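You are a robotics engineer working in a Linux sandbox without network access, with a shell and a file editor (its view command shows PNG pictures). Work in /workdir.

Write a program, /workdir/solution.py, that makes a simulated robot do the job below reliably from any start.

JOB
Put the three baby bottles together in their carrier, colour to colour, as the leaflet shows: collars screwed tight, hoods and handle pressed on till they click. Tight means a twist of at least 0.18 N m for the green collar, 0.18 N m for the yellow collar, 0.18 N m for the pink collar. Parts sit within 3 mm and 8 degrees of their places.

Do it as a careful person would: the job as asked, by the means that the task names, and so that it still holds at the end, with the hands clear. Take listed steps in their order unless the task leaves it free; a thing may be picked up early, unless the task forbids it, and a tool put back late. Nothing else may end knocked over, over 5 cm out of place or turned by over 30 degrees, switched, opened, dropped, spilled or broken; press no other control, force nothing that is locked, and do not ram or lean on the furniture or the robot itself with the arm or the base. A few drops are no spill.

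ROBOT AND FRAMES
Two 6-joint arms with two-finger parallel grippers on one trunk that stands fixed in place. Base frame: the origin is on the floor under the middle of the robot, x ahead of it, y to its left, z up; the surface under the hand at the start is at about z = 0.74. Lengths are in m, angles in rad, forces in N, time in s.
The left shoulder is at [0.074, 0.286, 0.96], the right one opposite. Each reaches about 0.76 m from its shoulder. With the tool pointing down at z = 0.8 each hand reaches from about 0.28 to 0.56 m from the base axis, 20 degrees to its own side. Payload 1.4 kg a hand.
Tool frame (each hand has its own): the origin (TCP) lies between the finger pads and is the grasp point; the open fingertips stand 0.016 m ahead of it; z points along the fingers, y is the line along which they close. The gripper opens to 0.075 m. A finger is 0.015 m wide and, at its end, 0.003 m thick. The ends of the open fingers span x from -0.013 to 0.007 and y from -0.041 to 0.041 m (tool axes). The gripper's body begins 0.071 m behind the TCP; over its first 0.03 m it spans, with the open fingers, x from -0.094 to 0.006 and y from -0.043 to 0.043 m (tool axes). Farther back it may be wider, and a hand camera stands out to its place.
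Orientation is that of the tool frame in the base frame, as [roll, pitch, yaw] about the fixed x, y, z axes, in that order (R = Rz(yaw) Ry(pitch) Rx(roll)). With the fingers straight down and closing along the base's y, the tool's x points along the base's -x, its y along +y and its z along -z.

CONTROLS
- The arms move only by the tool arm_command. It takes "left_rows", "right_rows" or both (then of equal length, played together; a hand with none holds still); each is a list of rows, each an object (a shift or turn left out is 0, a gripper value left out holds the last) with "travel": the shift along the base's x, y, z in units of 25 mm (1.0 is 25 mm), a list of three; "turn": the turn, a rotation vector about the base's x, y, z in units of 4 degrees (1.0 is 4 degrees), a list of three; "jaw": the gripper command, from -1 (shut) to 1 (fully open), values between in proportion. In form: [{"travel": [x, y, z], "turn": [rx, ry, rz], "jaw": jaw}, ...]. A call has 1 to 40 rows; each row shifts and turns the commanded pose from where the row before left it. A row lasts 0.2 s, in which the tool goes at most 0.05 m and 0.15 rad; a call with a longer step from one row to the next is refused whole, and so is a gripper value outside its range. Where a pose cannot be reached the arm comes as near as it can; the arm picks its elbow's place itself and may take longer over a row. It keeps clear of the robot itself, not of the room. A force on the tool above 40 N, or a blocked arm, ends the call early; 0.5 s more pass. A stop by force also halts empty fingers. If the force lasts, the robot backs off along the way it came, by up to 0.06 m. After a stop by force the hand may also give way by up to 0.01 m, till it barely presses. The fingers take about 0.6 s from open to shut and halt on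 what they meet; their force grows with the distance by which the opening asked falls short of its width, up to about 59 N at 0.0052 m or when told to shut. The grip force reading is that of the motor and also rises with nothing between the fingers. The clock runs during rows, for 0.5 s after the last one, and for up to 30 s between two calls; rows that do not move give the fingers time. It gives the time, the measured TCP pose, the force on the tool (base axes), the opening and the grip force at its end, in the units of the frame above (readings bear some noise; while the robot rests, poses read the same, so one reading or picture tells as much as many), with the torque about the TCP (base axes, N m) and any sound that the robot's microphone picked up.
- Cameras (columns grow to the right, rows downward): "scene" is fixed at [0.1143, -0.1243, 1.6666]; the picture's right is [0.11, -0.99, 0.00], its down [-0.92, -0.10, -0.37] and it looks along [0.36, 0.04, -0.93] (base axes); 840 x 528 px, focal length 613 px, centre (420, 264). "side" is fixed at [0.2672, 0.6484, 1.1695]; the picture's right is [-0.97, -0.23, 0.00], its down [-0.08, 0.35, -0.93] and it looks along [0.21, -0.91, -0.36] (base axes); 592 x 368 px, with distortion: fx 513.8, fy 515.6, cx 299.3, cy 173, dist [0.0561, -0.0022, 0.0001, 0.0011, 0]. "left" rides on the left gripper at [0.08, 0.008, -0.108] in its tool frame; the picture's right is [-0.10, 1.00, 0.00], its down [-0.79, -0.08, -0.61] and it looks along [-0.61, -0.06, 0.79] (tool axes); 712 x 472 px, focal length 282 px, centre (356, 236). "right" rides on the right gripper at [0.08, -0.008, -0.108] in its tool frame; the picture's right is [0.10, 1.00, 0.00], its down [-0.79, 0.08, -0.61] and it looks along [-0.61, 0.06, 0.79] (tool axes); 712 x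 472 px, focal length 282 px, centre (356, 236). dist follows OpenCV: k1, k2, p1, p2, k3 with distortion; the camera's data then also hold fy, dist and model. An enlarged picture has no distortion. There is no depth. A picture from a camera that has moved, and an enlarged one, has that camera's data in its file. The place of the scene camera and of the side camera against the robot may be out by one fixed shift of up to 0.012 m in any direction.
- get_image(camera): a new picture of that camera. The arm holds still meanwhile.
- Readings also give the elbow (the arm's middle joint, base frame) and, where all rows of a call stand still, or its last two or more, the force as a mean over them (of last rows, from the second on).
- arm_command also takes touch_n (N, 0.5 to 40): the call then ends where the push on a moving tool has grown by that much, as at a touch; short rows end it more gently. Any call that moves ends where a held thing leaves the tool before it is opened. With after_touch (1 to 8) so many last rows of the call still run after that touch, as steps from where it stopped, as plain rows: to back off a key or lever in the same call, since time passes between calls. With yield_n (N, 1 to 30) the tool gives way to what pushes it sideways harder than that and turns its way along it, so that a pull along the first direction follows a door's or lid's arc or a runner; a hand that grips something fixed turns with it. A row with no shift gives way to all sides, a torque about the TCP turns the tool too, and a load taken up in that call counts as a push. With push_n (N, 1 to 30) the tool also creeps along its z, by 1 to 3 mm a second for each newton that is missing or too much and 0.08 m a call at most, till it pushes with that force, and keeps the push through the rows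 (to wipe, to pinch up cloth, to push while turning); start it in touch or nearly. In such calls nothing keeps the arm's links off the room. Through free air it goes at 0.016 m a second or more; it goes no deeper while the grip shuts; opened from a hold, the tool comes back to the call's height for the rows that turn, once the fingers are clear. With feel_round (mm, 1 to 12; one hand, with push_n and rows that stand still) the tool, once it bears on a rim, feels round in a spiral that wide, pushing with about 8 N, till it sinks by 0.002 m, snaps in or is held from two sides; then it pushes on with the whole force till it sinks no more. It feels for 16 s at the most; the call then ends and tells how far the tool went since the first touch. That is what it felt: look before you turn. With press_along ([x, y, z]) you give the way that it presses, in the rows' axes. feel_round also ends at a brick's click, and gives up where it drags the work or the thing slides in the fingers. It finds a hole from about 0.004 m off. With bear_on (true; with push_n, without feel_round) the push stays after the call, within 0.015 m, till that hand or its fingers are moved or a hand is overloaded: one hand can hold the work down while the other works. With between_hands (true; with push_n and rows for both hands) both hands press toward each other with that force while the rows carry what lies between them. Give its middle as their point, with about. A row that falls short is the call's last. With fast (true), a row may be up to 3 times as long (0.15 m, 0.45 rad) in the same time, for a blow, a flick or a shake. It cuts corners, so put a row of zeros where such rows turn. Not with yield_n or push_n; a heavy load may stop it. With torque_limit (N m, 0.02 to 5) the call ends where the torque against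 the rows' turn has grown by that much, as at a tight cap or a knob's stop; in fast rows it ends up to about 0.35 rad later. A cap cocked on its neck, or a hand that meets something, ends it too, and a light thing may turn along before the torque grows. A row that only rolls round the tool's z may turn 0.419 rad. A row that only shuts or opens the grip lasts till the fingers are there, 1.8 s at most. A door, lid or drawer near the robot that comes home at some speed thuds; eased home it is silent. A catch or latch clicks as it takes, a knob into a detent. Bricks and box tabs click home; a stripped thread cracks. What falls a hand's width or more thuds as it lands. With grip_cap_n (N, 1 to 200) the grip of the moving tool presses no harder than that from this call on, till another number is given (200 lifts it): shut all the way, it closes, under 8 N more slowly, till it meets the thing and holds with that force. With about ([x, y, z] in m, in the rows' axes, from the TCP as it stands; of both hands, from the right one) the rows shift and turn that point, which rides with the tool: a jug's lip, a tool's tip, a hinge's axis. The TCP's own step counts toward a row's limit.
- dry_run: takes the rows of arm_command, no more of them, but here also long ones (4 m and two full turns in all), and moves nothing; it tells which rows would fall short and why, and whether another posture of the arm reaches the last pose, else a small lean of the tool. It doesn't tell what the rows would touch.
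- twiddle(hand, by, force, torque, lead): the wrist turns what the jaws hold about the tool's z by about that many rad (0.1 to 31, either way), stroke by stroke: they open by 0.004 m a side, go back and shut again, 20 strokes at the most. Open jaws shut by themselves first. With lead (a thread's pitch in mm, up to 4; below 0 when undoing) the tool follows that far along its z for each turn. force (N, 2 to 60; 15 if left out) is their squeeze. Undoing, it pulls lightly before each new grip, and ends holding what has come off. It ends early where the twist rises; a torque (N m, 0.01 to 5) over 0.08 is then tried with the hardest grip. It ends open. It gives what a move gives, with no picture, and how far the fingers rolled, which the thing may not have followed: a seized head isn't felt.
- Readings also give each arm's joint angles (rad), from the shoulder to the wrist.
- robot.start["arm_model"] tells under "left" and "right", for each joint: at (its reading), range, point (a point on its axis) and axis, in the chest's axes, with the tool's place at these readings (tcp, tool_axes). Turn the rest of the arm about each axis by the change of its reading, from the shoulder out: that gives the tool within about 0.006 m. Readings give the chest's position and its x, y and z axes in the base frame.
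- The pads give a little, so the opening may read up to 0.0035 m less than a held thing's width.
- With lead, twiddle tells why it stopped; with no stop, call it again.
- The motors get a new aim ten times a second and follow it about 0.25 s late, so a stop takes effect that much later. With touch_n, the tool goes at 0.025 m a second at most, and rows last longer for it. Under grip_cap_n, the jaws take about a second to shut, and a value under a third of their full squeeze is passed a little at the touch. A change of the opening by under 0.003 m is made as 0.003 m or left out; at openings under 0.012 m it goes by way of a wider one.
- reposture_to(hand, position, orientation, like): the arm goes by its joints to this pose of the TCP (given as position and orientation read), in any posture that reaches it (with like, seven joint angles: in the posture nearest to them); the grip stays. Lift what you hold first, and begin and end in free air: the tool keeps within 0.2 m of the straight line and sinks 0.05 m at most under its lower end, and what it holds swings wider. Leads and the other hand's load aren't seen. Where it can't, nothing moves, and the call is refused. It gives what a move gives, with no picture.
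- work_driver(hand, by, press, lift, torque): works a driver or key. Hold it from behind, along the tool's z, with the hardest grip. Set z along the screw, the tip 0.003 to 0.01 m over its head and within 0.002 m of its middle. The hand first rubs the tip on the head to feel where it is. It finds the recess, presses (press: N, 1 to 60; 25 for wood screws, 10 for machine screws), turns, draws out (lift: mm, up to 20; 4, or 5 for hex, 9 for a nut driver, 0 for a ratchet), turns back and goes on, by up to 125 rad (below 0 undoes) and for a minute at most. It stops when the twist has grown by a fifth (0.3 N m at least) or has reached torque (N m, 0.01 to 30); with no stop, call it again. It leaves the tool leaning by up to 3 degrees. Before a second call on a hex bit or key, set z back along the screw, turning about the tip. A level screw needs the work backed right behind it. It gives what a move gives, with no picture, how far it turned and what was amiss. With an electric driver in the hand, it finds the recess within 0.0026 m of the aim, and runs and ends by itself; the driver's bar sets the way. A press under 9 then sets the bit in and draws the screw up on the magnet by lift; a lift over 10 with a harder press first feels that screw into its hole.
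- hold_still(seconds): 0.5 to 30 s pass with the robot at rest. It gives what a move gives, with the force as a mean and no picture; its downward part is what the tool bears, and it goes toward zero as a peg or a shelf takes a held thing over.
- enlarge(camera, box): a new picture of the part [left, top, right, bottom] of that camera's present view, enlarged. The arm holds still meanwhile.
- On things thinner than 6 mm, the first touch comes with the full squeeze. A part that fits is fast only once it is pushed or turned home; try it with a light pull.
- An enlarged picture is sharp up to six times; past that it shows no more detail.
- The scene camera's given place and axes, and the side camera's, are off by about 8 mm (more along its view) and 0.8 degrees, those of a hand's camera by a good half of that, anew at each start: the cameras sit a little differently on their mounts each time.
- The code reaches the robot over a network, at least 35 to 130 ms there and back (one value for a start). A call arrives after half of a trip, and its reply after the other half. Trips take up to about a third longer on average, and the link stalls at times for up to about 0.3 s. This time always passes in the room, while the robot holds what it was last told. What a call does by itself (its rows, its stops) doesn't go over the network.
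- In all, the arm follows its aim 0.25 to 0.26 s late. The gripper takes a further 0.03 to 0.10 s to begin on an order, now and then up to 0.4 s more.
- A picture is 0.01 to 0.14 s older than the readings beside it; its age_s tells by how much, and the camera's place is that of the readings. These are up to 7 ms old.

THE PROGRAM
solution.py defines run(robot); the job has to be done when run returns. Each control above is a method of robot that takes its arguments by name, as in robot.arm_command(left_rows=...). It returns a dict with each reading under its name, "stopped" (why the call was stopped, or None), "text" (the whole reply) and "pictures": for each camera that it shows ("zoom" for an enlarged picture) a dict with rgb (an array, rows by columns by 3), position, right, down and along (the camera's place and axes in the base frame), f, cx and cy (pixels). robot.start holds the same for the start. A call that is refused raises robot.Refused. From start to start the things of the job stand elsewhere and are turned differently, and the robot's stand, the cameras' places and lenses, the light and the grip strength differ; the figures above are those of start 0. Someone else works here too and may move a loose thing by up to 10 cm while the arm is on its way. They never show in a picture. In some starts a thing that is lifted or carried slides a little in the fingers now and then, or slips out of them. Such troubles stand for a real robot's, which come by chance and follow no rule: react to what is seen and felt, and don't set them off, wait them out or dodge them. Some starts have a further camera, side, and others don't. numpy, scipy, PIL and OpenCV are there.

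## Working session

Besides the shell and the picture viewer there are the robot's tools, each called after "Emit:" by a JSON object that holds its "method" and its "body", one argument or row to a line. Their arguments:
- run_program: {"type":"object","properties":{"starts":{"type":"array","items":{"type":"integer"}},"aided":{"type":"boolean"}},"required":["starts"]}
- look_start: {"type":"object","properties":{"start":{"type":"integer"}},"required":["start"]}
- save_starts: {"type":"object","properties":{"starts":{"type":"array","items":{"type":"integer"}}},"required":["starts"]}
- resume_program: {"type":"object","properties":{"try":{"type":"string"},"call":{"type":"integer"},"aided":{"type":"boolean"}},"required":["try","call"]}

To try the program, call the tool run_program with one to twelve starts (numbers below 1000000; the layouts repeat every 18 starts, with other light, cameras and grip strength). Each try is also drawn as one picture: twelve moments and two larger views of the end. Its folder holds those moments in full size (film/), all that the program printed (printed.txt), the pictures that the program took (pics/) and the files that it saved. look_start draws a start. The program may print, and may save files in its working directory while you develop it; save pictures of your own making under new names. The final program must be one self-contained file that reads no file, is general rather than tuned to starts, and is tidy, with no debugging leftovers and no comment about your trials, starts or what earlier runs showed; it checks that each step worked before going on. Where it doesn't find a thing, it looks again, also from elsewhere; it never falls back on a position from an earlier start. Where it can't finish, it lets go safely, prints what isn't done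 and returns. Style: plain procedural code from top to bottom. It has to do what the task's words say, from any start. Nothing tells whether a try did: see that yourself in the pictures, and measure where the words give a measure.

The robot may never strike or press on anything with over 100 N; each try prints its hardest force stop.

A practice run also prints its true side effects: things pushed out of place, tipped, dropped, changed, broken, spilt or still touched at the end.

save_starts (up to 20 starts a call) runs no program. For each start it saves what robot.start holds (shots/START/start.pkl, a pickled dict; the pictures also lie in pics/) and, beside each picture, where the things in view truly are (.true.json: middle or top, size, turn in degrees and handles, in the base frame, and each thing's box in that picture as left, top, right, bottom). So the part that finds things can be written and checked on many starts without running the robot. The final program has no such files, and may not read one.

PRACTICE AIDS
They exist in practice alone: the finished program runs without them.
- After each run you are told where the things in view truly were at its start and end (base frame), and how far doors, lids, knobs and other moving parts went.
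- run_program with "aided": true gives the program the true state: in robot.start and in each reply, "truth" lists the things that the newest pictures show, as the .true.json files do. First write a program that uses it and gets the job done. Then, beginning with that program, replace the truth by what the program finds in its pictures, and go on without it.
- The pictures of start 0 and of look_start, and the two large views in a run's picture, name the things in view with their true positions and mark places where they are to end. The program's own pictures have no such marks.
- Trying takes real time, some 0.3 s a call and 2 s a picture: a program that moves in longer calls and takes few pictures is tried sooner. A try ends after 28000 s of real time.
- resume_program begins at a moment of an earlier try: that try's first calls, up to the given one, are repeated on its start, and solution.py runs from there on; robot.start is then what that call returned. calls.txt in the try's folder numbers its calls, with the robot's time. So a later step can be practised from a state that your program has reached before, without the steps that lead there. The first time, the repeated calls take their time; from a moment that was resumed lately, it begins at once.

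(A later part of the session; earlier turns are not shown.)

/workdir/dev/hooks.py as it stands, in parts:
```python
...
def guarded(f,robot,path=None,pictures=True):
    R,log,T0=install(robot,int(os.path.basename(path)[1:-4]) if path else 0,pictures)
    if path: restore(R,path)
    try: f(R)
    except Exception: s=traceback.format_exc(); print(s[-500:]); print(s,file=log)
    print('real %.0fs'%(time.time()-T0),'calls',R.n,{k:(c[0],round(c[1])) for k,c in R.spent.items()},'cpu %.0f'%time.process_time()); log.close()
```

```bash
        return pose(part_pose(hood)[:3, 3] + (HOOD_TOP + height) * UP - R @ FINGERTIP, R)

    if not drop_on(hood, grip, seat, yaw):
        return
    lift(hand, HOOD_TOP + 0.012)
    move(hand, [goal(0.015)], jaw=-1, grip_cap_n=15)
    for _ in range(3):
        look_at([hood], HANDS, goal(0)[:3, 3], 0.06)
        creep(hand, goal(0.002))
        move(hand, [goal(-0.001)], 0.002)
        clicked = press_till_click(hand, apply(tool_pose(hand), FINGERTIP), clicks)
        move(hand, [goal(0.02)], 0.01)
        loosen(bottle, [0.001, 0.001, 0, 0, 0, 0])
        if not sits(hood, seat):
            return
        if clicked:
            join(hood, bottle, seat['at'])
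            return
    raise RuntimeError(f"the {hood['name']} doesn't click")


def press_handle_on(handle, grip, seat, yaw):
    hand, clicks = handle['holder'], job['clicks']
    if lower_into(handle, grip, seat, yaw, 0.004):
        set_jaws(hand, 0, grip_cap_n=200)
        if press_till_click(hand, seat_point(seat), clicks):
            let_go(handle, grip)
            loosen(seat['base'], [0.001, 0.001, 0, 0, 0, 0.01])
            handle['loose'] = not sits(handle, seat)


def twist_on(bottle):
    """Starts a collar on its thread by strokes about the upright, bearing down so that the bottle stays. True if it took."""
    collar, grip = split(bottle), GRIPS['collar']
    stroke = longest_stroke(collar, bottle)
    if not np.isfinite(stroke['cost']):
        raise RuntimeError(f"no room to turn the {collar['name']}")
    hand, yaw = stroke['hand'], heading(stroke['hand'], part_pose(collar)[:3, 3]) + stroke['turn']
    angles = -np.arange(5 * DEG, stroke['span'] + DEG, 5 * DEG)
    dev('strokes', stroke)  # DEV
    started = False
    if reach_round(collar, grip, stroke):
        for turned in np.arange(stroke['span'], 720 * DEG, stroke['span']):
            set_jaws(hand, 0, grip_cap_n=30)
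            T, foot = tool_pose(hand), part_pose(collar)[:3, 3]
            if abs(opening(hand) - grip['width']) < 0.003:
                move(hand, [T] + [raised(turn_about(foot, angle * UP) @ T, angle * PITCH / (2 * np.pi)) for angle in angles],
                     push=pressing(foot, 12))
                move(hand, [tool_pose(hand)])
            set_jaws(hand, grip['open'])
            loosen(collar, [0.001, 0.001, 0.0007, 0.01, 0.01, 0])
            loosen(bottle, [0.001, 0.001, 0, 0, 0, 0])
            loosen(the('carrier'), [0.0005, 0.0005, 0, 0, 0, 0.005])
            look_at([collar, bottle], [hand], foot, 0.06)
            dev('stroke', on_bottle(collar, bottle) * 1e3, '%.2f' % collar['fit'], truth=collar)  # DEV
            started = turned > 230 * DEG and on_bottle(collar, bottle)[2] < ON_BOTTLE['collar'] - 0.0013
            if started:
                break
            foot = part_pose(collar)[:3, 3]
            move(hand, [grasp_pose(foot + 0.002 * UP, grip, yaw + angle, stroke['tilt']) for angle in np.r_[angles[::-2], 0]])
            look(hand, foot, 0.06)
            settle(hand, grasp_pose(part_pose(collar)[:3, 3], grip, yaw, stroke['tilt']), 0.0015, 3)
        lift(hand, 0.06)
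    if collar in job['parts']:
        join(collar, bottle, on_bottle(collar, bottle)[2] * UP)
    return started


def station(bottle):
    """A tool pose that holds the bottle out level, well over the table, its foot towards the other hand."""
    hand, local = bottle['holder'], inverse(in_hand(bottle))
    options = []
    for x, y, z, bearing, slope in itertools.product((0.32, 0.38), (0.0, -0.06), (1.1, 1.16, 1.22), (60, 75), (0, 12, 24)):
        axis = np.cos(slope * DEG) * level(bearing * DEG * SIDE[hand]) + np.sin(slope * DEG) * UP
        feet = np.array([pose([x, y * SIDE[hand], z], turn_onto(UP, axis) @ rot(UP * roll)) for roll in np.arange(0, 360, 15) * DEG])
        own = posture(hand, feet @ local)['slack']
        other = min(posture(OTHER[hand], feet @ pose(UP * depth))['slack'].max() for depth in (0.012, -0.08))
        options.append((min(own.max(), other) - 0.1 * z, feet[own.argmax()] @ local))
    return max(options, key=lambda option: option[0])[1]


def roll(hand, angle, step, **options):
    aim, count = job['aim'][hand], int(np.ceil(abs(angle) / step))
    return command(hand, [aim @ pose(np.zeros(3), rot(UP * angle * (i + 1) / count)) for i in range(count)], **options)


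def wrist_roll(hand, T=None):
    return posture(hand, read_pose(hand) if T is None else T)['angles'][5]


def twist_felt(hand, axis):
    return np.array(job['reply'][hand + '_moment']) @ axis


def turn_bottle(hand, turner, axis, step):
    """One stroke of the turning hand. True if the collar came up tight in it."""
    idle = twist_felt(hand, axis)
    set_jaws(turner, 0, grip_cap_n=45)
    dev('grip', opening(turner), '%.2f %.2f' % (idle, twist_felt(hand, axis)), job['reply'][hand + '_ft_force'], job['reply'][turner + '_ft_force'])  # DEV
    while opening(turner) > 0.04 and wrist_roll(turner) < ROLL_LIMIT - 0.2:
        stopped = roll(turner, ROLL_LIMIT - wrist_roll(turner), step, torque_limit=0.2)
        dev('rolled', '%.2f' % wrist_roll(turner), '%.2f %.2f' % (twist_felt(hand, axis) - idle, -twist_felt(turner, axis)), stopped)  # DEV
        if not stopped:
            break
        for _ in range(16):
            roll(turner, 0.025, 0.025)
            held, turning = twist_felt(hand, axis) - idle, -twist_felt(turner, axis)
            dev('  twist %.2f %.2f lag %.3f' % (held, turning, trail(turner)[5]))  # DEV
            if (held > 0.28 and turning > 0.5) or turning > 0.75:
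                roll(turner, -0.15, 0.05)
                return held > 0.2
    return False


def screw_tight(bottle, grip):
    """One hand holds the collar while the other turns the bottle by its foot till both feel the twist."""
    hand, turner = bottle['holder'], OTHER[bottle['holder']]
    rest(turner)
    if not travel(hand, station(bottle)) or not holds(hand, grip) or not see_held(bottle, [hand]):
        return False
    spin = min((pose(np.zeros(3), rot(UP * angle)) for angle in np.arange(0, 360, 5) * DEG),
               key=lambda spin: abs(wrist_roll(turner, part_pose(bottle) @ spin)))

    def goal(back, turn=-ROLL_LIMIT):
        T = part_pose(bottle) @ pose((0.012 - back) * UP) @ spin
        return T @ pose(np.zeros(3), rot(UP * (turn - wrist_roll(turner, T))))

    tight, to_go = False, (bottle['pieces'][-1][2][2] - COLLAR_HOME) / PITCH * 2 * np.pi
    if travel(turner, goal(0.09), 0.075):
        look_at([bottle], HANDS, middle_of(bottle), 0.1)
        move(turner, [goal(0.04)], 0.01)
        for stroke in range(1, 7):
            if not holds(hand, grip) or not see_held(bottle, [hand]):
                break
            settle(turner, goal(0), 0.002, 3)
            look(turner, part_pose(bottle)[:3, 3], 0.06)
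            settle(turner, goal(0), 0.0015, 3)
            tight = turn_bottle(hand, turner, part_pose(bottle)[:3, 2], 0.12 if 2 * ROLL_LIMIT * stroke < to_go - 2 else 0.05)
            set_jaws(turner, 0.075)
            if tight:
                break
            roll(turner, -ROLL_LIMIT - wrist_roll(turner), 0.13)
        move(turner, [goal(0.09, wrist_roll(turner))], 0.015)
    rest(turner)
    return tight


# ---------------------------------------------------------------- the job

JOINTS = {'bottle': stand_in_ring, 'vent': lay_on, 'teat': lay_on, 'collar': lay_collar_on, 'hood': press_hood_on, 'handle': press_handle_on}


def has(bottle, kind):
    return any(piece[0] == kind for piece in bottle['pieces'])


def open_seats(kind):
    """The seats that still wait for a part of this kind, by colour."""
    if kind == 'handle':
        return {'white': make_seat(kind, the('carrier'))} if the(kind)['loose'] else {}
    bottles = {colour: the('bottle', colour) for colour in COLOURS}
    if kind == 'bottle':
        return {colour: make_seat(kind, the('carrier'), colour) for colour, bottle in bottles.items() if bottle['loose']}
    return {colour: make_seat(kind, bottle) for colour, bottle in bottles.items() if not has(bottle, kind)}


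def loose_parts():
    return [part for part in job['parts'] if part['loose'] and part['kind'] != 'carrier']


def shunning(part, costs):
    """The costs of taking a part, raised for a hand that has already failed to get round it."""
    return {hand: costs[hand] + 3 * job['balked'].count((part['name'], hand)) for hand in HANDS}


def deliver(part, grip, seat, turn):
    """Makes the joint of a held part; where that fails, the part is left on its seat or on the table for another try."""
    hand = part['holder']
    yaw = heading(hand, seat_point(seat)) + turn
    if bring_over(part, grip, seat, yaw):
        dev(checkpoint='over')  # DEV
        JOINTS[part['kind']](part, grip, seat, yaw)
    if part['holder']:
        lift_clear(part)
        rest(OTHER[hand])
        set_down(part, grip, free_spots(part, seat_point(seat)))
    elif opening(hand) > 0.02:
        lift(hand, max(headroom(part, grip), seat['clears']) + 0.013)


def tighten(bottle):
    """Starts a collar on its thread, then takes the bottle out by it, screws it tight and puts the bottle back."""
    if not twist_on(bottle):
        return
    dev(checkpoint='twisted')  # DEV
    kind, colour, foot = bottle['pieces'][-1]
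    grip = dict(GRIPS['collar'], tip=foot[2] + GRIPS['collar']['tip'], force=200)
    costs = shunning(bottle, taking_costs(bottle, grip))
    carry = best_carry(costs, costs)
    if take(bottle, grip, carry):
        bottle['loose'] = True
        if screw_tight(bottle, grip):
            job['tight'].add(colour)
            bottle['pieces'][-1] = (kind, colour, COLLAR_HOME * UP)
        dev('tight' if colour in job['tight'] else 'NOT TIGHT', truth=bottle)  # DEV
        if holds(carry['hand'], grip):
            see_held(bottle, [carry['hand']])
        deliver(bottle, grip, make_seat('bottle', the('carrier'), colour), carry['turn'])


def shift(part, avoid):
    """Stands a part upright on a better spot of the table. False if there is no way to."""
    spots = free_spots(part, avoid)
    carry = best_shift(part, spots)
    dev('SHIFT', part['name'], part_pose(part)[:3, 3], part_pose(part)[:3, 2], {k: v for k, v in carry.items() if k != 'grip'}, carry.get('grip', {}).get('tip'), checkpoint='shift')  # DEV
    if np.isfinite(carry['cost']) and take(part, carry['grip'], carry):
        set_down(part, carry['grip'], spots)
    return np.isfinite(carry['cost'])


def make_way(part):
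    """Moves a part that can't be carried straight to its seat, or else what stands in the way of taking it."""
    place = middle_of(part)
    if shift(part, place if upright(part) else np.zeros(3)):
        return
    near = [other for other in loose_parts() if other is not part and np.linalg.norm(middle_of(other) - place) < 0.22]
    near.sort(key=lambda other: np.linalg.norm(middle_of(other) - place) - can_take(part, [other]))
    if not can_take(part, near) or not any(shift(other, place) for other in near):
        raise RuntimeError(f"the {part['name']} is out of reach")


def fit_one(kind, seats):
    """Fits the easiest part of a kind."""
    parts, grip = [part for part in loose_parts() if part['kind'] == kind], GRIPS[kind]
    for part in parts:
        if not upright(part):
            return make_way(part)
    if kind == 'bottle':
        for part in loose_parts():
            if part['kind'] != 'bottle' and upright(part) and not can_take(part, loose_parts(), True) and can_take(part, loose_parts()):
                return make_way(part)
    taking = [shunning(part, taking_costs(part, grip)) for part in parts]
    placing = {colour: placing_costs(seat, grip) for colour, seat in seats.items()}
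    pairings = [[(best_carry(costs, placing[colour]), part, seats[colour]) for part, costs, colour in zip(parts, taking, order)]
                for order in itertools.permutations(seats)
                if all(part['colour'] == colour or part['colour'] not in COLOURS for part, colour in zip(parts, order))]
    pairing = min(pairings, key=lambda pairs: sum(min(pair[0]['cost'], 20) for pair in pairs))
    carry, part, seat = min(pairing, key=lambda pair: pair[0]['cost'])
    dev('== next', part['name'], part_pose(part)[:2, 3], carry['hand'], '%.1f' % carry['cost'], checkpoint=kind)  # DEV
    if carry['cost'] > 12:
        return make_way(part)
    if take(part, grip, carry):
        deliver(part, grip, seat, carry['seat turn'])


def advance():
    """Does the next thing that the leaflet asks for. False when nothing is left."""
    search(True)
    slack = [the('bottle', colour) for colour in COLOURS if has(the('bottle', colour), 'collar') and colour not in job['tight']]
    for kind in JOINTS:
        if kind == 'collar' and slack:
            tighten(slack[0])
            return True
        if open_seats(kind):
            fit_one(kind, open_seats(kind))
            return True
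    return False


def leave_off():
    """Puts down what a hand still holds and takes both hands clear."""
    for part in [part for part in job['parts'] if part['holder']]:
        set_down(part, GRIPS[part['kind']], free_spots(part, np.zeros(3)))
    for hand in HANDS:
        rest(hand)


def attempt(step):
    try:
        step()
    except (RuntimeError, job['robot'].Refused) as trouble:
        import traceback; dev('TROUBLE', traceback.format_exc()[-600:])  # DEV
        print('Stopped:', trouble)


def assemble():
    survey()
    for _ in range(60):
        if not advance():
            return


def run(robot):
    start_job(robot)
    list_kit()
    attempt(assemble)
    attempt(leave_off)
    undone = [f'{colour} {kind}' for kind in JOINTS for colour in open_seats(kind)]
    undone += [f'tightening the {colour} collar' for colour in COLOURS if colour not in job['tight']]
    print('Not done: ' + ', '.join(undone) if undone else 'All three bottles are put together in the carrier.')
E
sed -i "s/mistaken=\[\], tight=set())/mistaken=[], balked=[], tight=set())/" src/f_find.py
cat > dev/sim.py <<'E'
from lay import *
HANDLES={0:(.58,-.24),1:(.67,-.37),2:(.59,-.15),3:(.68,-.18),4:(.37,-.17),5:(.47,-.08),6:(.37,-.35),7:(.36,-.2),9:(.52,-.31),10:(.41,-.22),12:(.28,-.16),13:(.62,-.27),14:(.527,-.202),15:(.32,-.36),16:(.43,-.31)}
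class Fake:
    Refused=KeyError
    def __init__(s,n): s.start=pickle.load(open(f'/workdir/shots/{n}/start.pkl','rb'))
    def get_image(s,camera): return s.start
def setpose(h,T,w=None):
    job['reply']=dict(job['reply']); job['reply'][h+'_position']=T[:3,3]; job['reply'][h+'_orientation']=Rotation.from_matrix(T[:3,:3]).as_euler('xyz')
    if w is not None: job['reply'][h+'_width']=w
def all_truth(n):
    import glob
    L=layout(n)
    for m in range(500,520):
        if m%18==n: L+=layout(m)
    for f in glob.glob('/workdir/runs/03[34]_start*/survey.pkl'):
        if int(f.split('start')[1].split('/')[0])%18==n: L+=pickle.load(open(f,'rb'))[1]
    out=[]
    for t in L:
        if not any(t['name']==u['name'] and np.hypot(*np.subtract(t['centre'],u['centre'])[:2])<.01 for u in out): out.append(t)
    return out
def setup(n):
    job.clear(); start_job(Fake(n)); list_kit(); from_truth([t for t in all_truth(n) if 'handle' not in t['name']])
    job['parts'].append(add_part('handle','white',pose([*HANDLES.get(n,(.45,-.42)),TABLE]),np.zeros(6)))
    job['kit']=list(job['parts']); mark_patch()
    for h in HANDS: setpose(h,rest_pose(h))
import i_steps as S
def fake():
    def take(p,g,c): p['c']=c; p['g']=g; return True
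    def deliver(p,g,seat,turn):
        c=p['c']; out.append(f"{p['kind'][:2]}:{c['hand'][0]}{c['tilt']/DEG:.0f}/{c['cost']:.1f}")
        if p['kind'] in('bottle','handle'): put_at(p,pose(seat_point(seat)),np.zeros(6)); p['loose']=False
        else: join(p,seat['base'],seat['at'])
    def set_down(p,g,spots):
        c=p['c']; h=c['hand']; pt=grip_point(p,g); local=inverse(grasp_pose(pt,g,heading(h,pt)+c['turn'],c['tilt']))@part_pose(p)
        cost,T,spot=best_set_down(h,p,local,spots)
        out.append(f"SHIFT({p['name']} {pt[:2].round(2)} {h[0]}{c['tilt']/DEG:.0f} tip{g['tip']*1e3:.0f} c{c['cost']:.1f} ->{spot[:2].round(2)} lean{np.degrees(np.arccos(min(1,(T@local)[2,2]))):.0f})"); put_at(p,pose(spot),np.zeros(6))
    def tighten(b):
        c=split(b); s=longest_stroke(c,b); join(c,b,UP*.1015); job['tight'].add(b['colour']); out.append(f"tw{s['span']/DEG:.0f}" if np.isfinite(s['cost']) else 'NOSTROKE')
    S.take,S.deliver,S.set_down,S.tighten=take,deliver,set_down,tighten
out=[]
if __name__=='__main__':
  fake()
  for n in (map(int,sys.argv[1:]) if sys.argv[1:] else range(18)):
    setup(n); out.clear(); t0=time.time()
    try:
        for _ in range(30):
            if not S.advance(): break
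    except Exception as e: out.append(repr(e))
    print(f"L{n}",' '.join(o for o in out if not(o[2]==':' and float(o.split('/')[1])<4) and o!='tw90'),'%.0fs'%(time.time()-t0),flush=True)
E
python3 dev/sim.py 0 1 2 3 4 5 6 7 8 > /tmp/a.txt 2>&1 & python3 dev/sim.py 9 10 11 12 13 14 15 16 17 > /tmp/b.txt 2>&1; wait; cat /tmp/a.txt /tmp/b.txt
```

```text
L0 SHIFT(white handle [ 0.58 -0.24] r33 tip160 c2.5 ->[ 0.3  -0.06] lean0) 15s
L1  10s
L2 RuntimeError('the blue vent is out of reach') 7s
L3 ve:l42/4.6 co:r45/4.7 tw80 SHIFT(green hood [ 0.74 -0.08] r57 tip28 c13.3 ->[0.46 0.  ] lean0) ha:r63/5.8 9s
L4  10s
L5 ho:l45/5.1 ho:r33/5.6 8s
L6 ve:r48/9.1 7s
L7  8s
L8 SHIFT(pink hood [ 0.62 -0.04] r48 tip28 c11.8 ->[0.38 0.08] lean0) 10s
L9 SHIFT(amber teat [0.57 0.12] r45 tip7 c10.8 ->[0.4  0.02] lean0) SHIFT(blue vent [0.69 0.01] l51 tip14 c17.0 ->[ 0.38 -0.04] lean0) 20s
L10 ho:r45/4.1 7s
L11  8s
L12 te:l15/4.3 8s
L13 tw80 7s
L14 ve:l48/4.0 9s
L15  8s
L16  9s
L17  7s
```

```bash
cd /workdir; ls; ls src dev; wc -l src/*; cat solution.py
```

```text
dev
lg.sh
m.sh
pics
runs
shots
solution.py
src
src_old
start0
view
dev:
__pycache__
an1.py
an2.py
an3.py
an4.py
an5.py
an6.py
an_line.py
bundle.py
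fing.py
fing2.py
fitprof.py
handview.py
hooks.py
kin.py
lay.py
mont.py
mv.py
prof.py
rect.py
sim.py
sv.py
t_b.py
t_bulge.py
t_far.py
t_far2.py
t_find.py
t_fit.py
t_free.py
t_route.py
tools.py
vis.py
x_nudge.py

src:
__pycache__
a_base.py
b_shapes.py
c_estimate.py
d_motion.py
e_room.py
f_find.py
g_plan.py
h_hands.py
i_steps.py
      0 src/__pycache__
    196 src/a_base.py
    193 src/b_shapes.py
    376 src/c_estimate.py
    132 src/d_motion.py
    110 src/e_room.py
    199 src/f_find.py
    295 src/g_plan.py
    240 src/h_hands.py
    448 src/i_steps.py
   2189 total
import sys; sys.path.insert(0,'/workdir/dev')
import hooks, x_nudge
def run(robot): hooks.guarded(x_nudge.run,robot)wc: src/__pycache__: Is a directory
```

```bash
cd /workdir; cat > solution.py <<'E'
import sys; sys.path.insert(0,'/workdir/dev')
import hooks, i_steps
def run(robot): hooks.guarded(i_steps.run,robot)
E
cat src/a_base.py src/b_shapes.py
```

```text
"""Assembles three baby bottles in their carrier with two arms and their cameras."""
import itertools

import cv2
import numpy as np
from scipy.linalg import expm
from scipy.spatial import ConvexHull, cKDTree
from scipy.spatial.transform import Rotation

MM = 0.001
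DEG = np.pi / 180
TABLE = 0.74
UP = np.array([0.0, 0.0, 1.0])
HANDS = ('left', 'right')
SIDE = {'left': 1, 'right': -1}
OTHER = {'left': 'right', 'right': 'left'}

def dev(*a, **k): return job['dev'](*a, **k) if 'dev' in job else None  # DEV
job = {}  # the robot, its last reply, the parts and the running estimate of where everything is


# ---------------------------------------------------------------- geometry

def unit(v):
    return v / np.maximum(np.linalg.norm(v, axis=-1, keepdims=True), 1e-12)


def rot(vector):
    return Rotation.from_rotvec(vector).as_matrix()


def rotvec(R):
    return Rotation.from_matrix(R).as_rotvec()


def skew(v):
    return np.array([[0, -v[2], v[1]], [v[2], 0, -v[0]], [-v[1], v[0], 0]])


def pose(p, R=np.eye(3)):
    T = np.eye(4)
    T[:3, :3], T[:3, 3] = R, p
    return T


def inverse(T):
    return pose(-T[:3, :3].T @ T[:3, 3], T[:3, :3].T)


def apply(T, points):
    return points @ T[:3, :3].T + T[:3, 3]


def spread(poses, points):
    """The points as each of many poses carries them."""
    return points @ poses[:, :3, :3].transpose(0, 2, 1) + poses[:, None, :3, 3]


def raised(T, height):
    return pose(UP * height) @ T


def level(angle):
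    """The level direction with this heading."""
    return np.array([np.cos(angle), np.sin(angle), 0.0])


def turn_onto(a, b):
    """The shortest turn that takes the direction a to b."""
    axis = np.cross(a, b) + [1e-9, 0, 0]
    return rot(unit(axis) * np.arctan2(np.linalg.norm(axis), a @ b))


def turn_about(point, turn):
    R = rot(turn)
    return pose(point - R @ point, R)


def screw(twist):
    """The motion that a twist (shift, turn) makes."""
    M = np.zeros((4, 4))
    M[:3, :3], M[:3, 3] = skew(twist[3:]), twist[:3]
    return expm(M)


def adjoint(T):
    """Carries twists from the frame T to the frame that T is given in."""
    A = np.zeros((6, 6))
    A[:3, :3] = A[3:, 3:] = T[:3, :3]
    A[:3, 3:] = skew(T[:3, 3]) @ T[:3, :3]
    return A


def leaning(yaw, tilt):
    """Tool axes with the fingers leaning from straight down towards the heading yaw."""
    return rot(UP * yaw) @ rot([0, -tilt, 0]) @ np.diag([-1.0, 1.0, -1.0])


def between(A, B, shares):
    """Poses on the straight way from A to B."""
    poses = np.tile(np.eye(4), (len(shares), 1, 1))
    poses[:, :3, 3] = A[:3, 3] + np.outer(shares, B[:3, 3] - A[:3, 3])
    poses[:, :3, :3] = rot(np.outer(shares, rotvec(B[:3, :3] @ A[:3, :3].T))) @ A[:3, :3]
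    return poses


def line(A, B, shift, turn):
    """Poses from A (left out) to B in steps no longer than shift and turn."""
    size = max(np.linalg.norm(B[:3, 3] - A[:3, 3]) / shift, np.linalg.norm(rotvec(B[:3, :3] @ A[:3, :3].T)) / turn)
    count = int(size) + 1
    return between(A, B, np.arange(1, count + 1) / count)


# ---------------------------------------------------------------- the arms

UPPER_ARM, FOREARM, ELBOW_BEND = 0.264, 0.2522, 0.2402
JOINT_LOW = np.array([-2.5, -1.536, 0.24, -1.536, -1.536, -2.059])
JOINT_HIGH = np.array([2.5, 2.059, 3.054, 1.536, 1.536, 2.059])


def arm_base(hand):
    return np.array([0.06, 0.3 * SIDE[hand], 0.96])


def heading(hand, point):
    x, y = (point - arm_base(hand))[:2]
    return np.arctan2(y, x)


def posture(hand, T):
    """Joint places, axes and angles for one or many tool poses, and the slack to the nearest limit."""
    x, z, tcp = T[..., :3, 0], T[..., :3, 2], T[..., :3, 3]
    base = arm_base(hand) + 0 * tcp
    wrist = tcp - 0.1664 * z - 0.0438 * x
    out = unit((wrist - base) * [1, 1, 0])
    across = np.cross(UP, out)
    sideways = (z * across).sum(-1)
    ahead = unit(z - sideways[..., None] * across)
    under = np.cross(across, ahead)
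    shoulder, knuckle = base + 0.02 * out, wrist - 0.074 * ahead
    span = knuckle - shoulder
    length = np.linalg.norm(span, axis=-1)
    bend = np.arccos(np.clip((length ** 2 - UPPER_ARM ** 2 - FOREARM ** 2) / (2 * UPPER_ARM * FOREARM), -1, 1))
    lean = np.arctan2((span * out).sum(-1), span[..., 2]) - np.arctan2(FOREARM * np.sin(bend), UPPER_ARM + FOREARM * np.cos(bend))
    elbow = shoulder + UPPER_ARM * (np.sin(lean)[..., None] * out + np.cos(lean)[..., None] * UP)
    pitch = np.arctan2(-ahead[..., 2], (ahead * out).sum(-1)) - (lean + bend + ELBOW_BEND - np.pi / 2)
    roll = np.arctan2((np.cross(under, x) * z).sum(-1), (under * x).sum(-1))
    angles = np.stack([np.arctan2(out[..., 1], out[..., 0]), lean, bend + ELBOW_BEND, pitch, np.arcsin(sideways), roll], -1)
    slack = np.minimum(np.minimum(angles - JOINT_LOW, JOINT_HIGH - angles).min(-1) * 0.15, UPPER_ARM + FOREARM - length)
    return {'hand': hand, 'points': np.stack([base, shoulder, elbow, knuckle, wrist, wrist], -2), 'angles': angles,
            'slack': slack, 'axes': np.stack([UP + 0 * tcp, across, across, across, -under, z], -2)}


def tool_at(hand, angles):
    """The tool pose for one or many sets of joint angles."""
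    swing, lean, elbow, pitch, sideways, roll = np.moveaxis(angles, -1, 0)[..., None]
    out = np.cos(swing) * [1, 0, 0] + np.sin(swing) * [0, 1, 0]
    across = np.cos(swing) * [0, 1, 0] - np.sin(swing) * [1, 0, 0]
    upper, fore, ahead, under = (np.sin(slope) * out + np.cos(slope) * UP for slope in
                                 (lean, lean + elbow - ELBOW_BEND, lean + elbow + pitch, lean + elbow + pitch + np.pi / 2))
    z = np.cos(sideways) * ahead + np.sin(sideways) * across
    y = np.cos(sideways) * across - np.sin(sideways) * ahead
    x, y = np.cos(roll) * under + np.sin(roll) * y, np.cos(roll) * y - np.sin(roll) * under
    tcp = arm_base(hand) + 0.02 * out + UPPER_ARM * upper + FOREARM * fore + 0.074 * ahead + 0.1664 * z + 0.0438 * x
    T = np.zeros(angles.shape[:-1] + (4, 4))
    T[..., :3, :], T[..., 3, 3] = np.stack([x, y, z, tcp], -1), 1
    return T


def joint_twists(arm):
    return np.c_[np.cross(arm['points'], arm['axes']), arm['axes']]


def turned_by(arm, angles, T):
    """The tool pose T after each joint has turned on by the given angle."""
    before, after = tool_at(arm['hand'], np.array([arm['angles'], arm['angles'] + angles]))
    return after @ inverse(before) @ T


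def gravity_load(arm):
    """Rough torque of the arm's own weight on each joint."""
    P, A = arm['points'], arm['axes']
    masses = ((1.0, (P[1] + P[2]) / 2, 2), (1.0, (P[2] + P[3]) / 2, 3), (0.5, P[4], 4), (1.0, P[5] + 0.025 * A[5], 6))
    load = np.zeros(6)
    for mass, centre, joints in masses:
        load[:joints] += (np.cross(centre - P, -9.8 * mass * UP) * A).sum(1)[:joints]
    return load


def read_pose(hand):
    reply = job['reply']
    return pose(reply[hand + '_position'], Rotation.from_euler('xyz', reply[hand + '_orientation']).as_matrix())


def opening(hand):
    return job['reply'][hand + '_width']
from a_base import *
# ---------------------------------------------------------------- the parts' shapes

# (radius, height) in mm, from the middle of the underside round the outside to the top or to the rim of the bore
PROFILES = {
    'bottle': [(0, 0), (21, 0), (23.3, 1.1), (24.1, 3.5), (24.1, 86.3), (23.2, 90.8), (21.2, 93.8), (18.6, 97.5), (17.6, 100),
               (17.6, 112), (14.1, 112)],
    'vent': [(0, 0), (13.1, 0), (13.8, 0.7), (13.8, 11), (17.3, 11), (17.3, 13), (8.3, 13), (8.3, 16.2), (7.5, 17), (3, 17)],
    'teat': [(0, 0), (17.2, 0), (17.2, 2.6), (11.8, 2.6), (11.8, 8.1), (10.6, 14.5), (4.9, 24.6), (4.9, 28), (5.5, 31),
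             (4.8, 34), (0, 36)],
    'collar': [(0, 0), (22.2, 0), (22.2, 10), (19.8, 10), (19.8, 17.4), (19.2, 18), (12, 18)],
    'hood': [(0, 0), (22.4, 0), (22.5, 12.2), (16, 43), (0, 43)],
    'handle': [(0, 0), (15.1, 0), (15.1, 2), (9.4, 18.2), (7.1, 18.2), (7.1, 150), (15, 161), (15, 170), (11.5, 175), (0, 175)],
    'ring': [(0, 0), (27.6, 0), (27.6, 19.6), (27.2, 20), (26, 20)],
    'peg': [(0, 0), (5.6, 0), (5.6, 16.8), (4.4, 18), (0, 18)],
}
SOFT_WIDTHS = {'teat': 22.8 * MM, 'bottle': 48.2 * MM, 'hood': 44.9 * MM}   # these go oval in a grip
COLOURS = ('green', 'yellow', 'pink')
PLATE = 7 * MM
RING_AT = {colour: np.array([x * MM, -19.8 * MM, PLATE]) for colour, x in zip(COLOURS, (-76, 0, 76))}
PEG_AT = np.array([0, 35.2 * MM, PLATE])
ON_BOTTLE = {'vent': 101 * MM, 'teat': 114 * MM, 'collar': 108 * MM, 'hood': 112 * MM}   # where a part's foot comes to rest
# hue in degrees and saturation, under white light
TINTS = {'green': (137, 0.52), 'yellow': (46.5, 0.75), 'pink': (335, 0.54), 'blue': (217, 0.63), 'amber': (37, 0.48),
         'pale green': (139, 0.28), 'pale yellow': (52, 0.48), 'pale pink': (333, 0.26)}


def make_shape(profile):
    points = np.array(profile, float) * MM
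    steps = np.diff(points, axis=0)
    normals = unit(np.c_[steps[:, 1], -steps[:, 0]])
    if points[-1, 0] > 0:
        normals = np.r_[normals, [[-1.0, 0.0]]]
    heights = np.linspace(0, points[:, 1].max(), 400)
    radii = np.zeros_like(heights)
    for i in np.flatnonzero(steps[:, 1] > 0):
        span = (heights >= points[i, 1]) & (heights <= points[i + 1, 1])
        radii[span] = np.maximum(radii[span], np.interp(heights[span], points[i:i + 2, 1], points[i:i + 2, 0]))
    return {'points': points, 'normals': normals, 'heights': heights, 'radii': radii, 'height': heights[-1], 'radius': radii.max(),
            'bulk': np.maximum.accumulate(radii[::-1])[::-1]}


SHAPES = {kind: make_shape(profile) for kind, profile in PROFILES.items()}


def covers(shape, foot, axis, points, eye, margin, behind=False):
    """Which points the part hides from the eye or, with behind, which points have the part as their backdrop."""
    ray = unit(eye - points) * (-1 if behind else 1)
    offset = points - foot
    z0, dz = offset @ axis, ray @ axis
    flat0, flat = offset - np.outer(z0, axis), ray - np.outer(dz, axis)
    a, b, c = np.maximum((flat * flat).sum(1), 1e-9), (flat0 * flat).sum(1), (flat0 * flat0).sum(1)
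    root = np.sqrt(np.maximum(b * b - a * (c - (shape['radius'] + max(margin, 0)) ** 2), 0))
    dz = np.where(abs(dz) < 1e-6, 1e-6, dz)
    ends = np.sort([-z0 / dz, (shape['height'] - z0) / dz], axis=0)
    enter = np.maximum(np.maximum((-b - root) / a, ends[0]), 0.5 * MM)
    leave = np.minimum(np.minimum((-b + root) / a, ends[1]), np.inf if behind else np.linalg.norm(eye - points, axis=1))
    hit = np.zeros(len(points), bool)
    k = np.flatnonzero(leave > enter)
    if len(k):
        t = enter[k, None] + (leave - enter)[k, None] * np.linspace(0.01, 0.99, 40)
        radius = np.sqrt(np.maximum(a[k, None] * t * t + 2 * b[k, None] * t + c[k, None], 0))
        hit[k] = (radius < np.interp(z0[k, None] + t * dz[k, None], shape['heights'], shape['radii']) + margin).any(1)
    return hit


def outline(shape, foot, axis, eye, gap):
    """Points on the outline that the eye sees, the way along it, the way out of the part, and which lie on the bore."""
    rise = (eye - foot) @ axis
    near = eye - foot - rise * axis + 1e-7
    distance, near = np.linalg.norm(near), unit(near)
    side = np.cross(axis, near)
    P, N = shape['points'], shape['normals']
    rows = []
    for i in range(1, len(N)):
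        if N[i - 1, 0] * N[i, 1] <= N[i - 1, 1] * N[i, 0]:
            continue
        (r, z), bore = P[i], i == len(P) - 1
        angle = np.linspace(0, 2 * np.pi, max(12, int(2 * np.pi * r / gap)), endpoint=False)
        below, above = (n[0] * (distance * np.cos(angle) - r) + n[1] * (rise - z) > 0 for n in N[i - 1:i + 1])
        angle = angle[below if bore else below != above]
        out = np.outer(np.cos(angle), near) + np.outer(np.sin(angle), side)
        n = N[i - 1] + N[i]
        rows.append(np.c_[foot + z * axis + r * out, np.cross(axis, out), -out if bore else n[0] * out + n[1] * axis, 0 * angle + bore])
    for i in range(len(P) - 1):
        if abs(N[i, 0]) < 1e-6:
            continue
        cosine = (N[i, 0] * P[i, 0] - N[i, 1] * (rise - P[i, 1])) / (N[i, 0] * distance)
        step = P[i + 1] - P[i]
        count = int(np.linalg.norm(step) / gap + 0.5)
        if abs(cosine) >= 1 or not count:
            continue
        spots = P[i] + np.outer((np.arange(count) + 0.5) / count, step)
        for sign in (-1, 1):
            out = cosine * near + sign * np.sqrt(1 - cosine ** 2) * side
            ways = np.r_[unit(step[0] * out + step[1] * axis), N[i, 0] * out + N[i, 1] * axis, 0]
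            rows.append(np.c_[foot + spots @ np.array([out, axis]), np.tile(ways, (count, 1))])
    rows = np.concatenate(rows)
    points, outward, bore = rows[:, :3], unit(rows[:, 6:9]), rows[:, 9] > 0
    keep = ~covers(shape, foot, axis, points, eye, -0.2 * MM)
    keep &= bore | ~covers(shape, foot, axis, points + 0.6 * MM * outward, eye, -0.2 * MM, behind=True)
    return {'points': points[keep], 'along': rows[keep, 3:6], 'outward': outward[keep], 'bore': bore[keep]}


def only(edge, keep):
    return {name: values[keep] for name, values in edge.items()}


# ---------------------------------------------------------------- pictures

def project(view, points):
    """Pixel places and depths of points."""
    local = (points - view['T'][:3, 3]) @ view['T'][:3, :3]
    return view['centre'] + view['f'] * local[..., :2] / np.maximum(local[..., 2:], MM), local[..., 2]


def in_picture(view, pixels, depth, border=2):
    size = np.array(view['rgb'].shape[1::-1])
    return (depth > 0.02) & ((pixels > border) & (pixels < size - 1 - border)).all(-1)


def ramp(values, low, high):
    return np.clip((values - low) / (high - low), 0, 1)


def likeness(rgb, tint, palest=0.5):
    """How well each pixel fits a tint, from 0 to 1."""
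    hsv = cv2.cvtColor(np.ascontiguousarray(rgb, np.float32), cv2.COLOR_RGB2HSV)
    hue, saturation, value = hsv[..., 0], hsv[..., 1], hsv[..., 2]
    if tint == 'black':
        return ramp(value, 0.4, 0.3)
    if tint == 'white':
        return ramp(saturation, 0.2, 0.1) * ramp(value, 0.25, 0.4)
    middle, usual = TINTS[tint]
    off = (hue - middle) * np.float32(DEG)
    along, across = saturation * np.cos(off) / usual, saturation * abs(np.sin(off))
    return ramp(along, palest, palest + 0.22) * ramp(along, 1.75, 1.4) * ramp(across, 0.11, 0.055) * ramp(value, 0.08, 0.16)


def white_of(rgb):
    """The colour that white things have in a picture of the table."""
    rgb = rgb[::4, ::4].astype(np.float32) / 255
    hsv = cv2.cvtColor(rgb, cv2.COLOR_RGB2HSV)
    usable = (hsv[..., 1] < 0.35) & (hsv[..., 2] < 0.98)
    bright = rgb[usable & (hsv[..., 2] >= np.percentile(hsv[..., 2][usable], 65))]
    return np.median(bright / bright.mean(1, keepdims=True), axis=0)


def sample(image, pixels):
    """The image's values at pixel places of any shape."""
    flat = pixels.reshape(len(pixels), -1, 2).astype(np.float32)
    values = cv2.remap(image, flat[..., 0], flat[..., 1], cv2.INTER_LINEAR, borderMode=cv2.BORDER_REPLICATE)
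    return values.reshape(pixels.shape[:-1] + image.shape[2:])


def edge_normals(view, edge):
    """Pixel places of outline points and the way out of the part in the picture."""
    pixels = project(view, edge['points'])[0]
    normals = unit(project(view, edge['points'] + 1e-4 * edge['along'])[0] - pixels)[:, ::-1] * [1, -1]
    outward = project(view, edge['points'] + 1e-4 * edge['outward'])[0] - pixels
    return pixels, normals * np.where((outward * normals).sum(1) < 0, -1, 1)[:, None]


def match_edges(view, edge, colour, reach):
    """Seeks the part's border within reach pixels of each outline point: where it lies along the normal, and how surely."""
    pixels, normals = edge_normals(view, edge)
    steps = np.arange(-int(reach) - 4, int(reach) + 5.0)
    strips = (pixels[:, None, None] + steps[:, None, None] * normals[:, None, None]
              + np.array([-1.0, 0, 1])[:, None] * (normals[:, ::-1] * [1, -1])[:, None, None])
    rgb = sample(view['rgb'], strips).mean(2)
    like = likeness(rgb, colour)
    change = np.linalg.norm(rgb[:, 2:] - rgb[:, :-2], axis=2)
    middle, offsets = change[:, 3:-3], steps[4:-4]
    inside, outside = np.maximum(like[:, 2:-6], like[:, 1:-7]), np.minimum(like[:, 6:-2], like[:, 7:-1])
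    inside = np.maximum(inside, 0.5 * likeness(rgb, colour, 0.1)[:, :-8])   # glare washes the tint out near the border
    inside = np.maximum(inside, 0.4 * ramp(rgb[:, 1:-7].max(2), 0.25, 0.15))      # and in deep shade it can't be told
    score = ((middle >= change[:, 2:-4]) & (middle > change[:, 4:-2])) * np.minimum(middle / 0.09, 1) * (0.25 + inside)
    score *= np.where(edge['bore'][:, None], 1, 1 - 0.7 * outside) * (0.7 + 0.3 * np.minimum(middle / 0.4, 1))
    score *= np.exp(-0.5 * (offsets / (0.8 * reach)) ** 2)
    rows, best = np.arange(len(pixels)), score.argmax(1)
    a, b, c = change[rows, best + 2], change[rows, best + 3], change[rows, best + 4]
    found = offsets[best] + np.clip(0.5 * (a - c) / np.minimum(a - 2 * b + c, -1e-6), -0.5, 0.5)
    sure = score[rows, best]
    return {'points': edge['points'], 'normals': normals, 'goal': (pixels * normals).sum(1) + found,
            'weight': (sure > 0.15) * np.minimum(1.5 * sure, 1)}


def misfit(view, points, match):
    """By how many pixels each point misses its border, and how a twist of the part changes that."""
    pixels, depth = project(view, points)
    normals = match['normals']
    slope = np.c_[normals * view['f'], -((pixels - view['centre']) * normals).sum(1)] / depth[:, None] @ view['T'][:3, :3].T
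    return match['goal'] - (pixels * normals).sum(1), np.c_[slope, np.cross(points, slope)]
```

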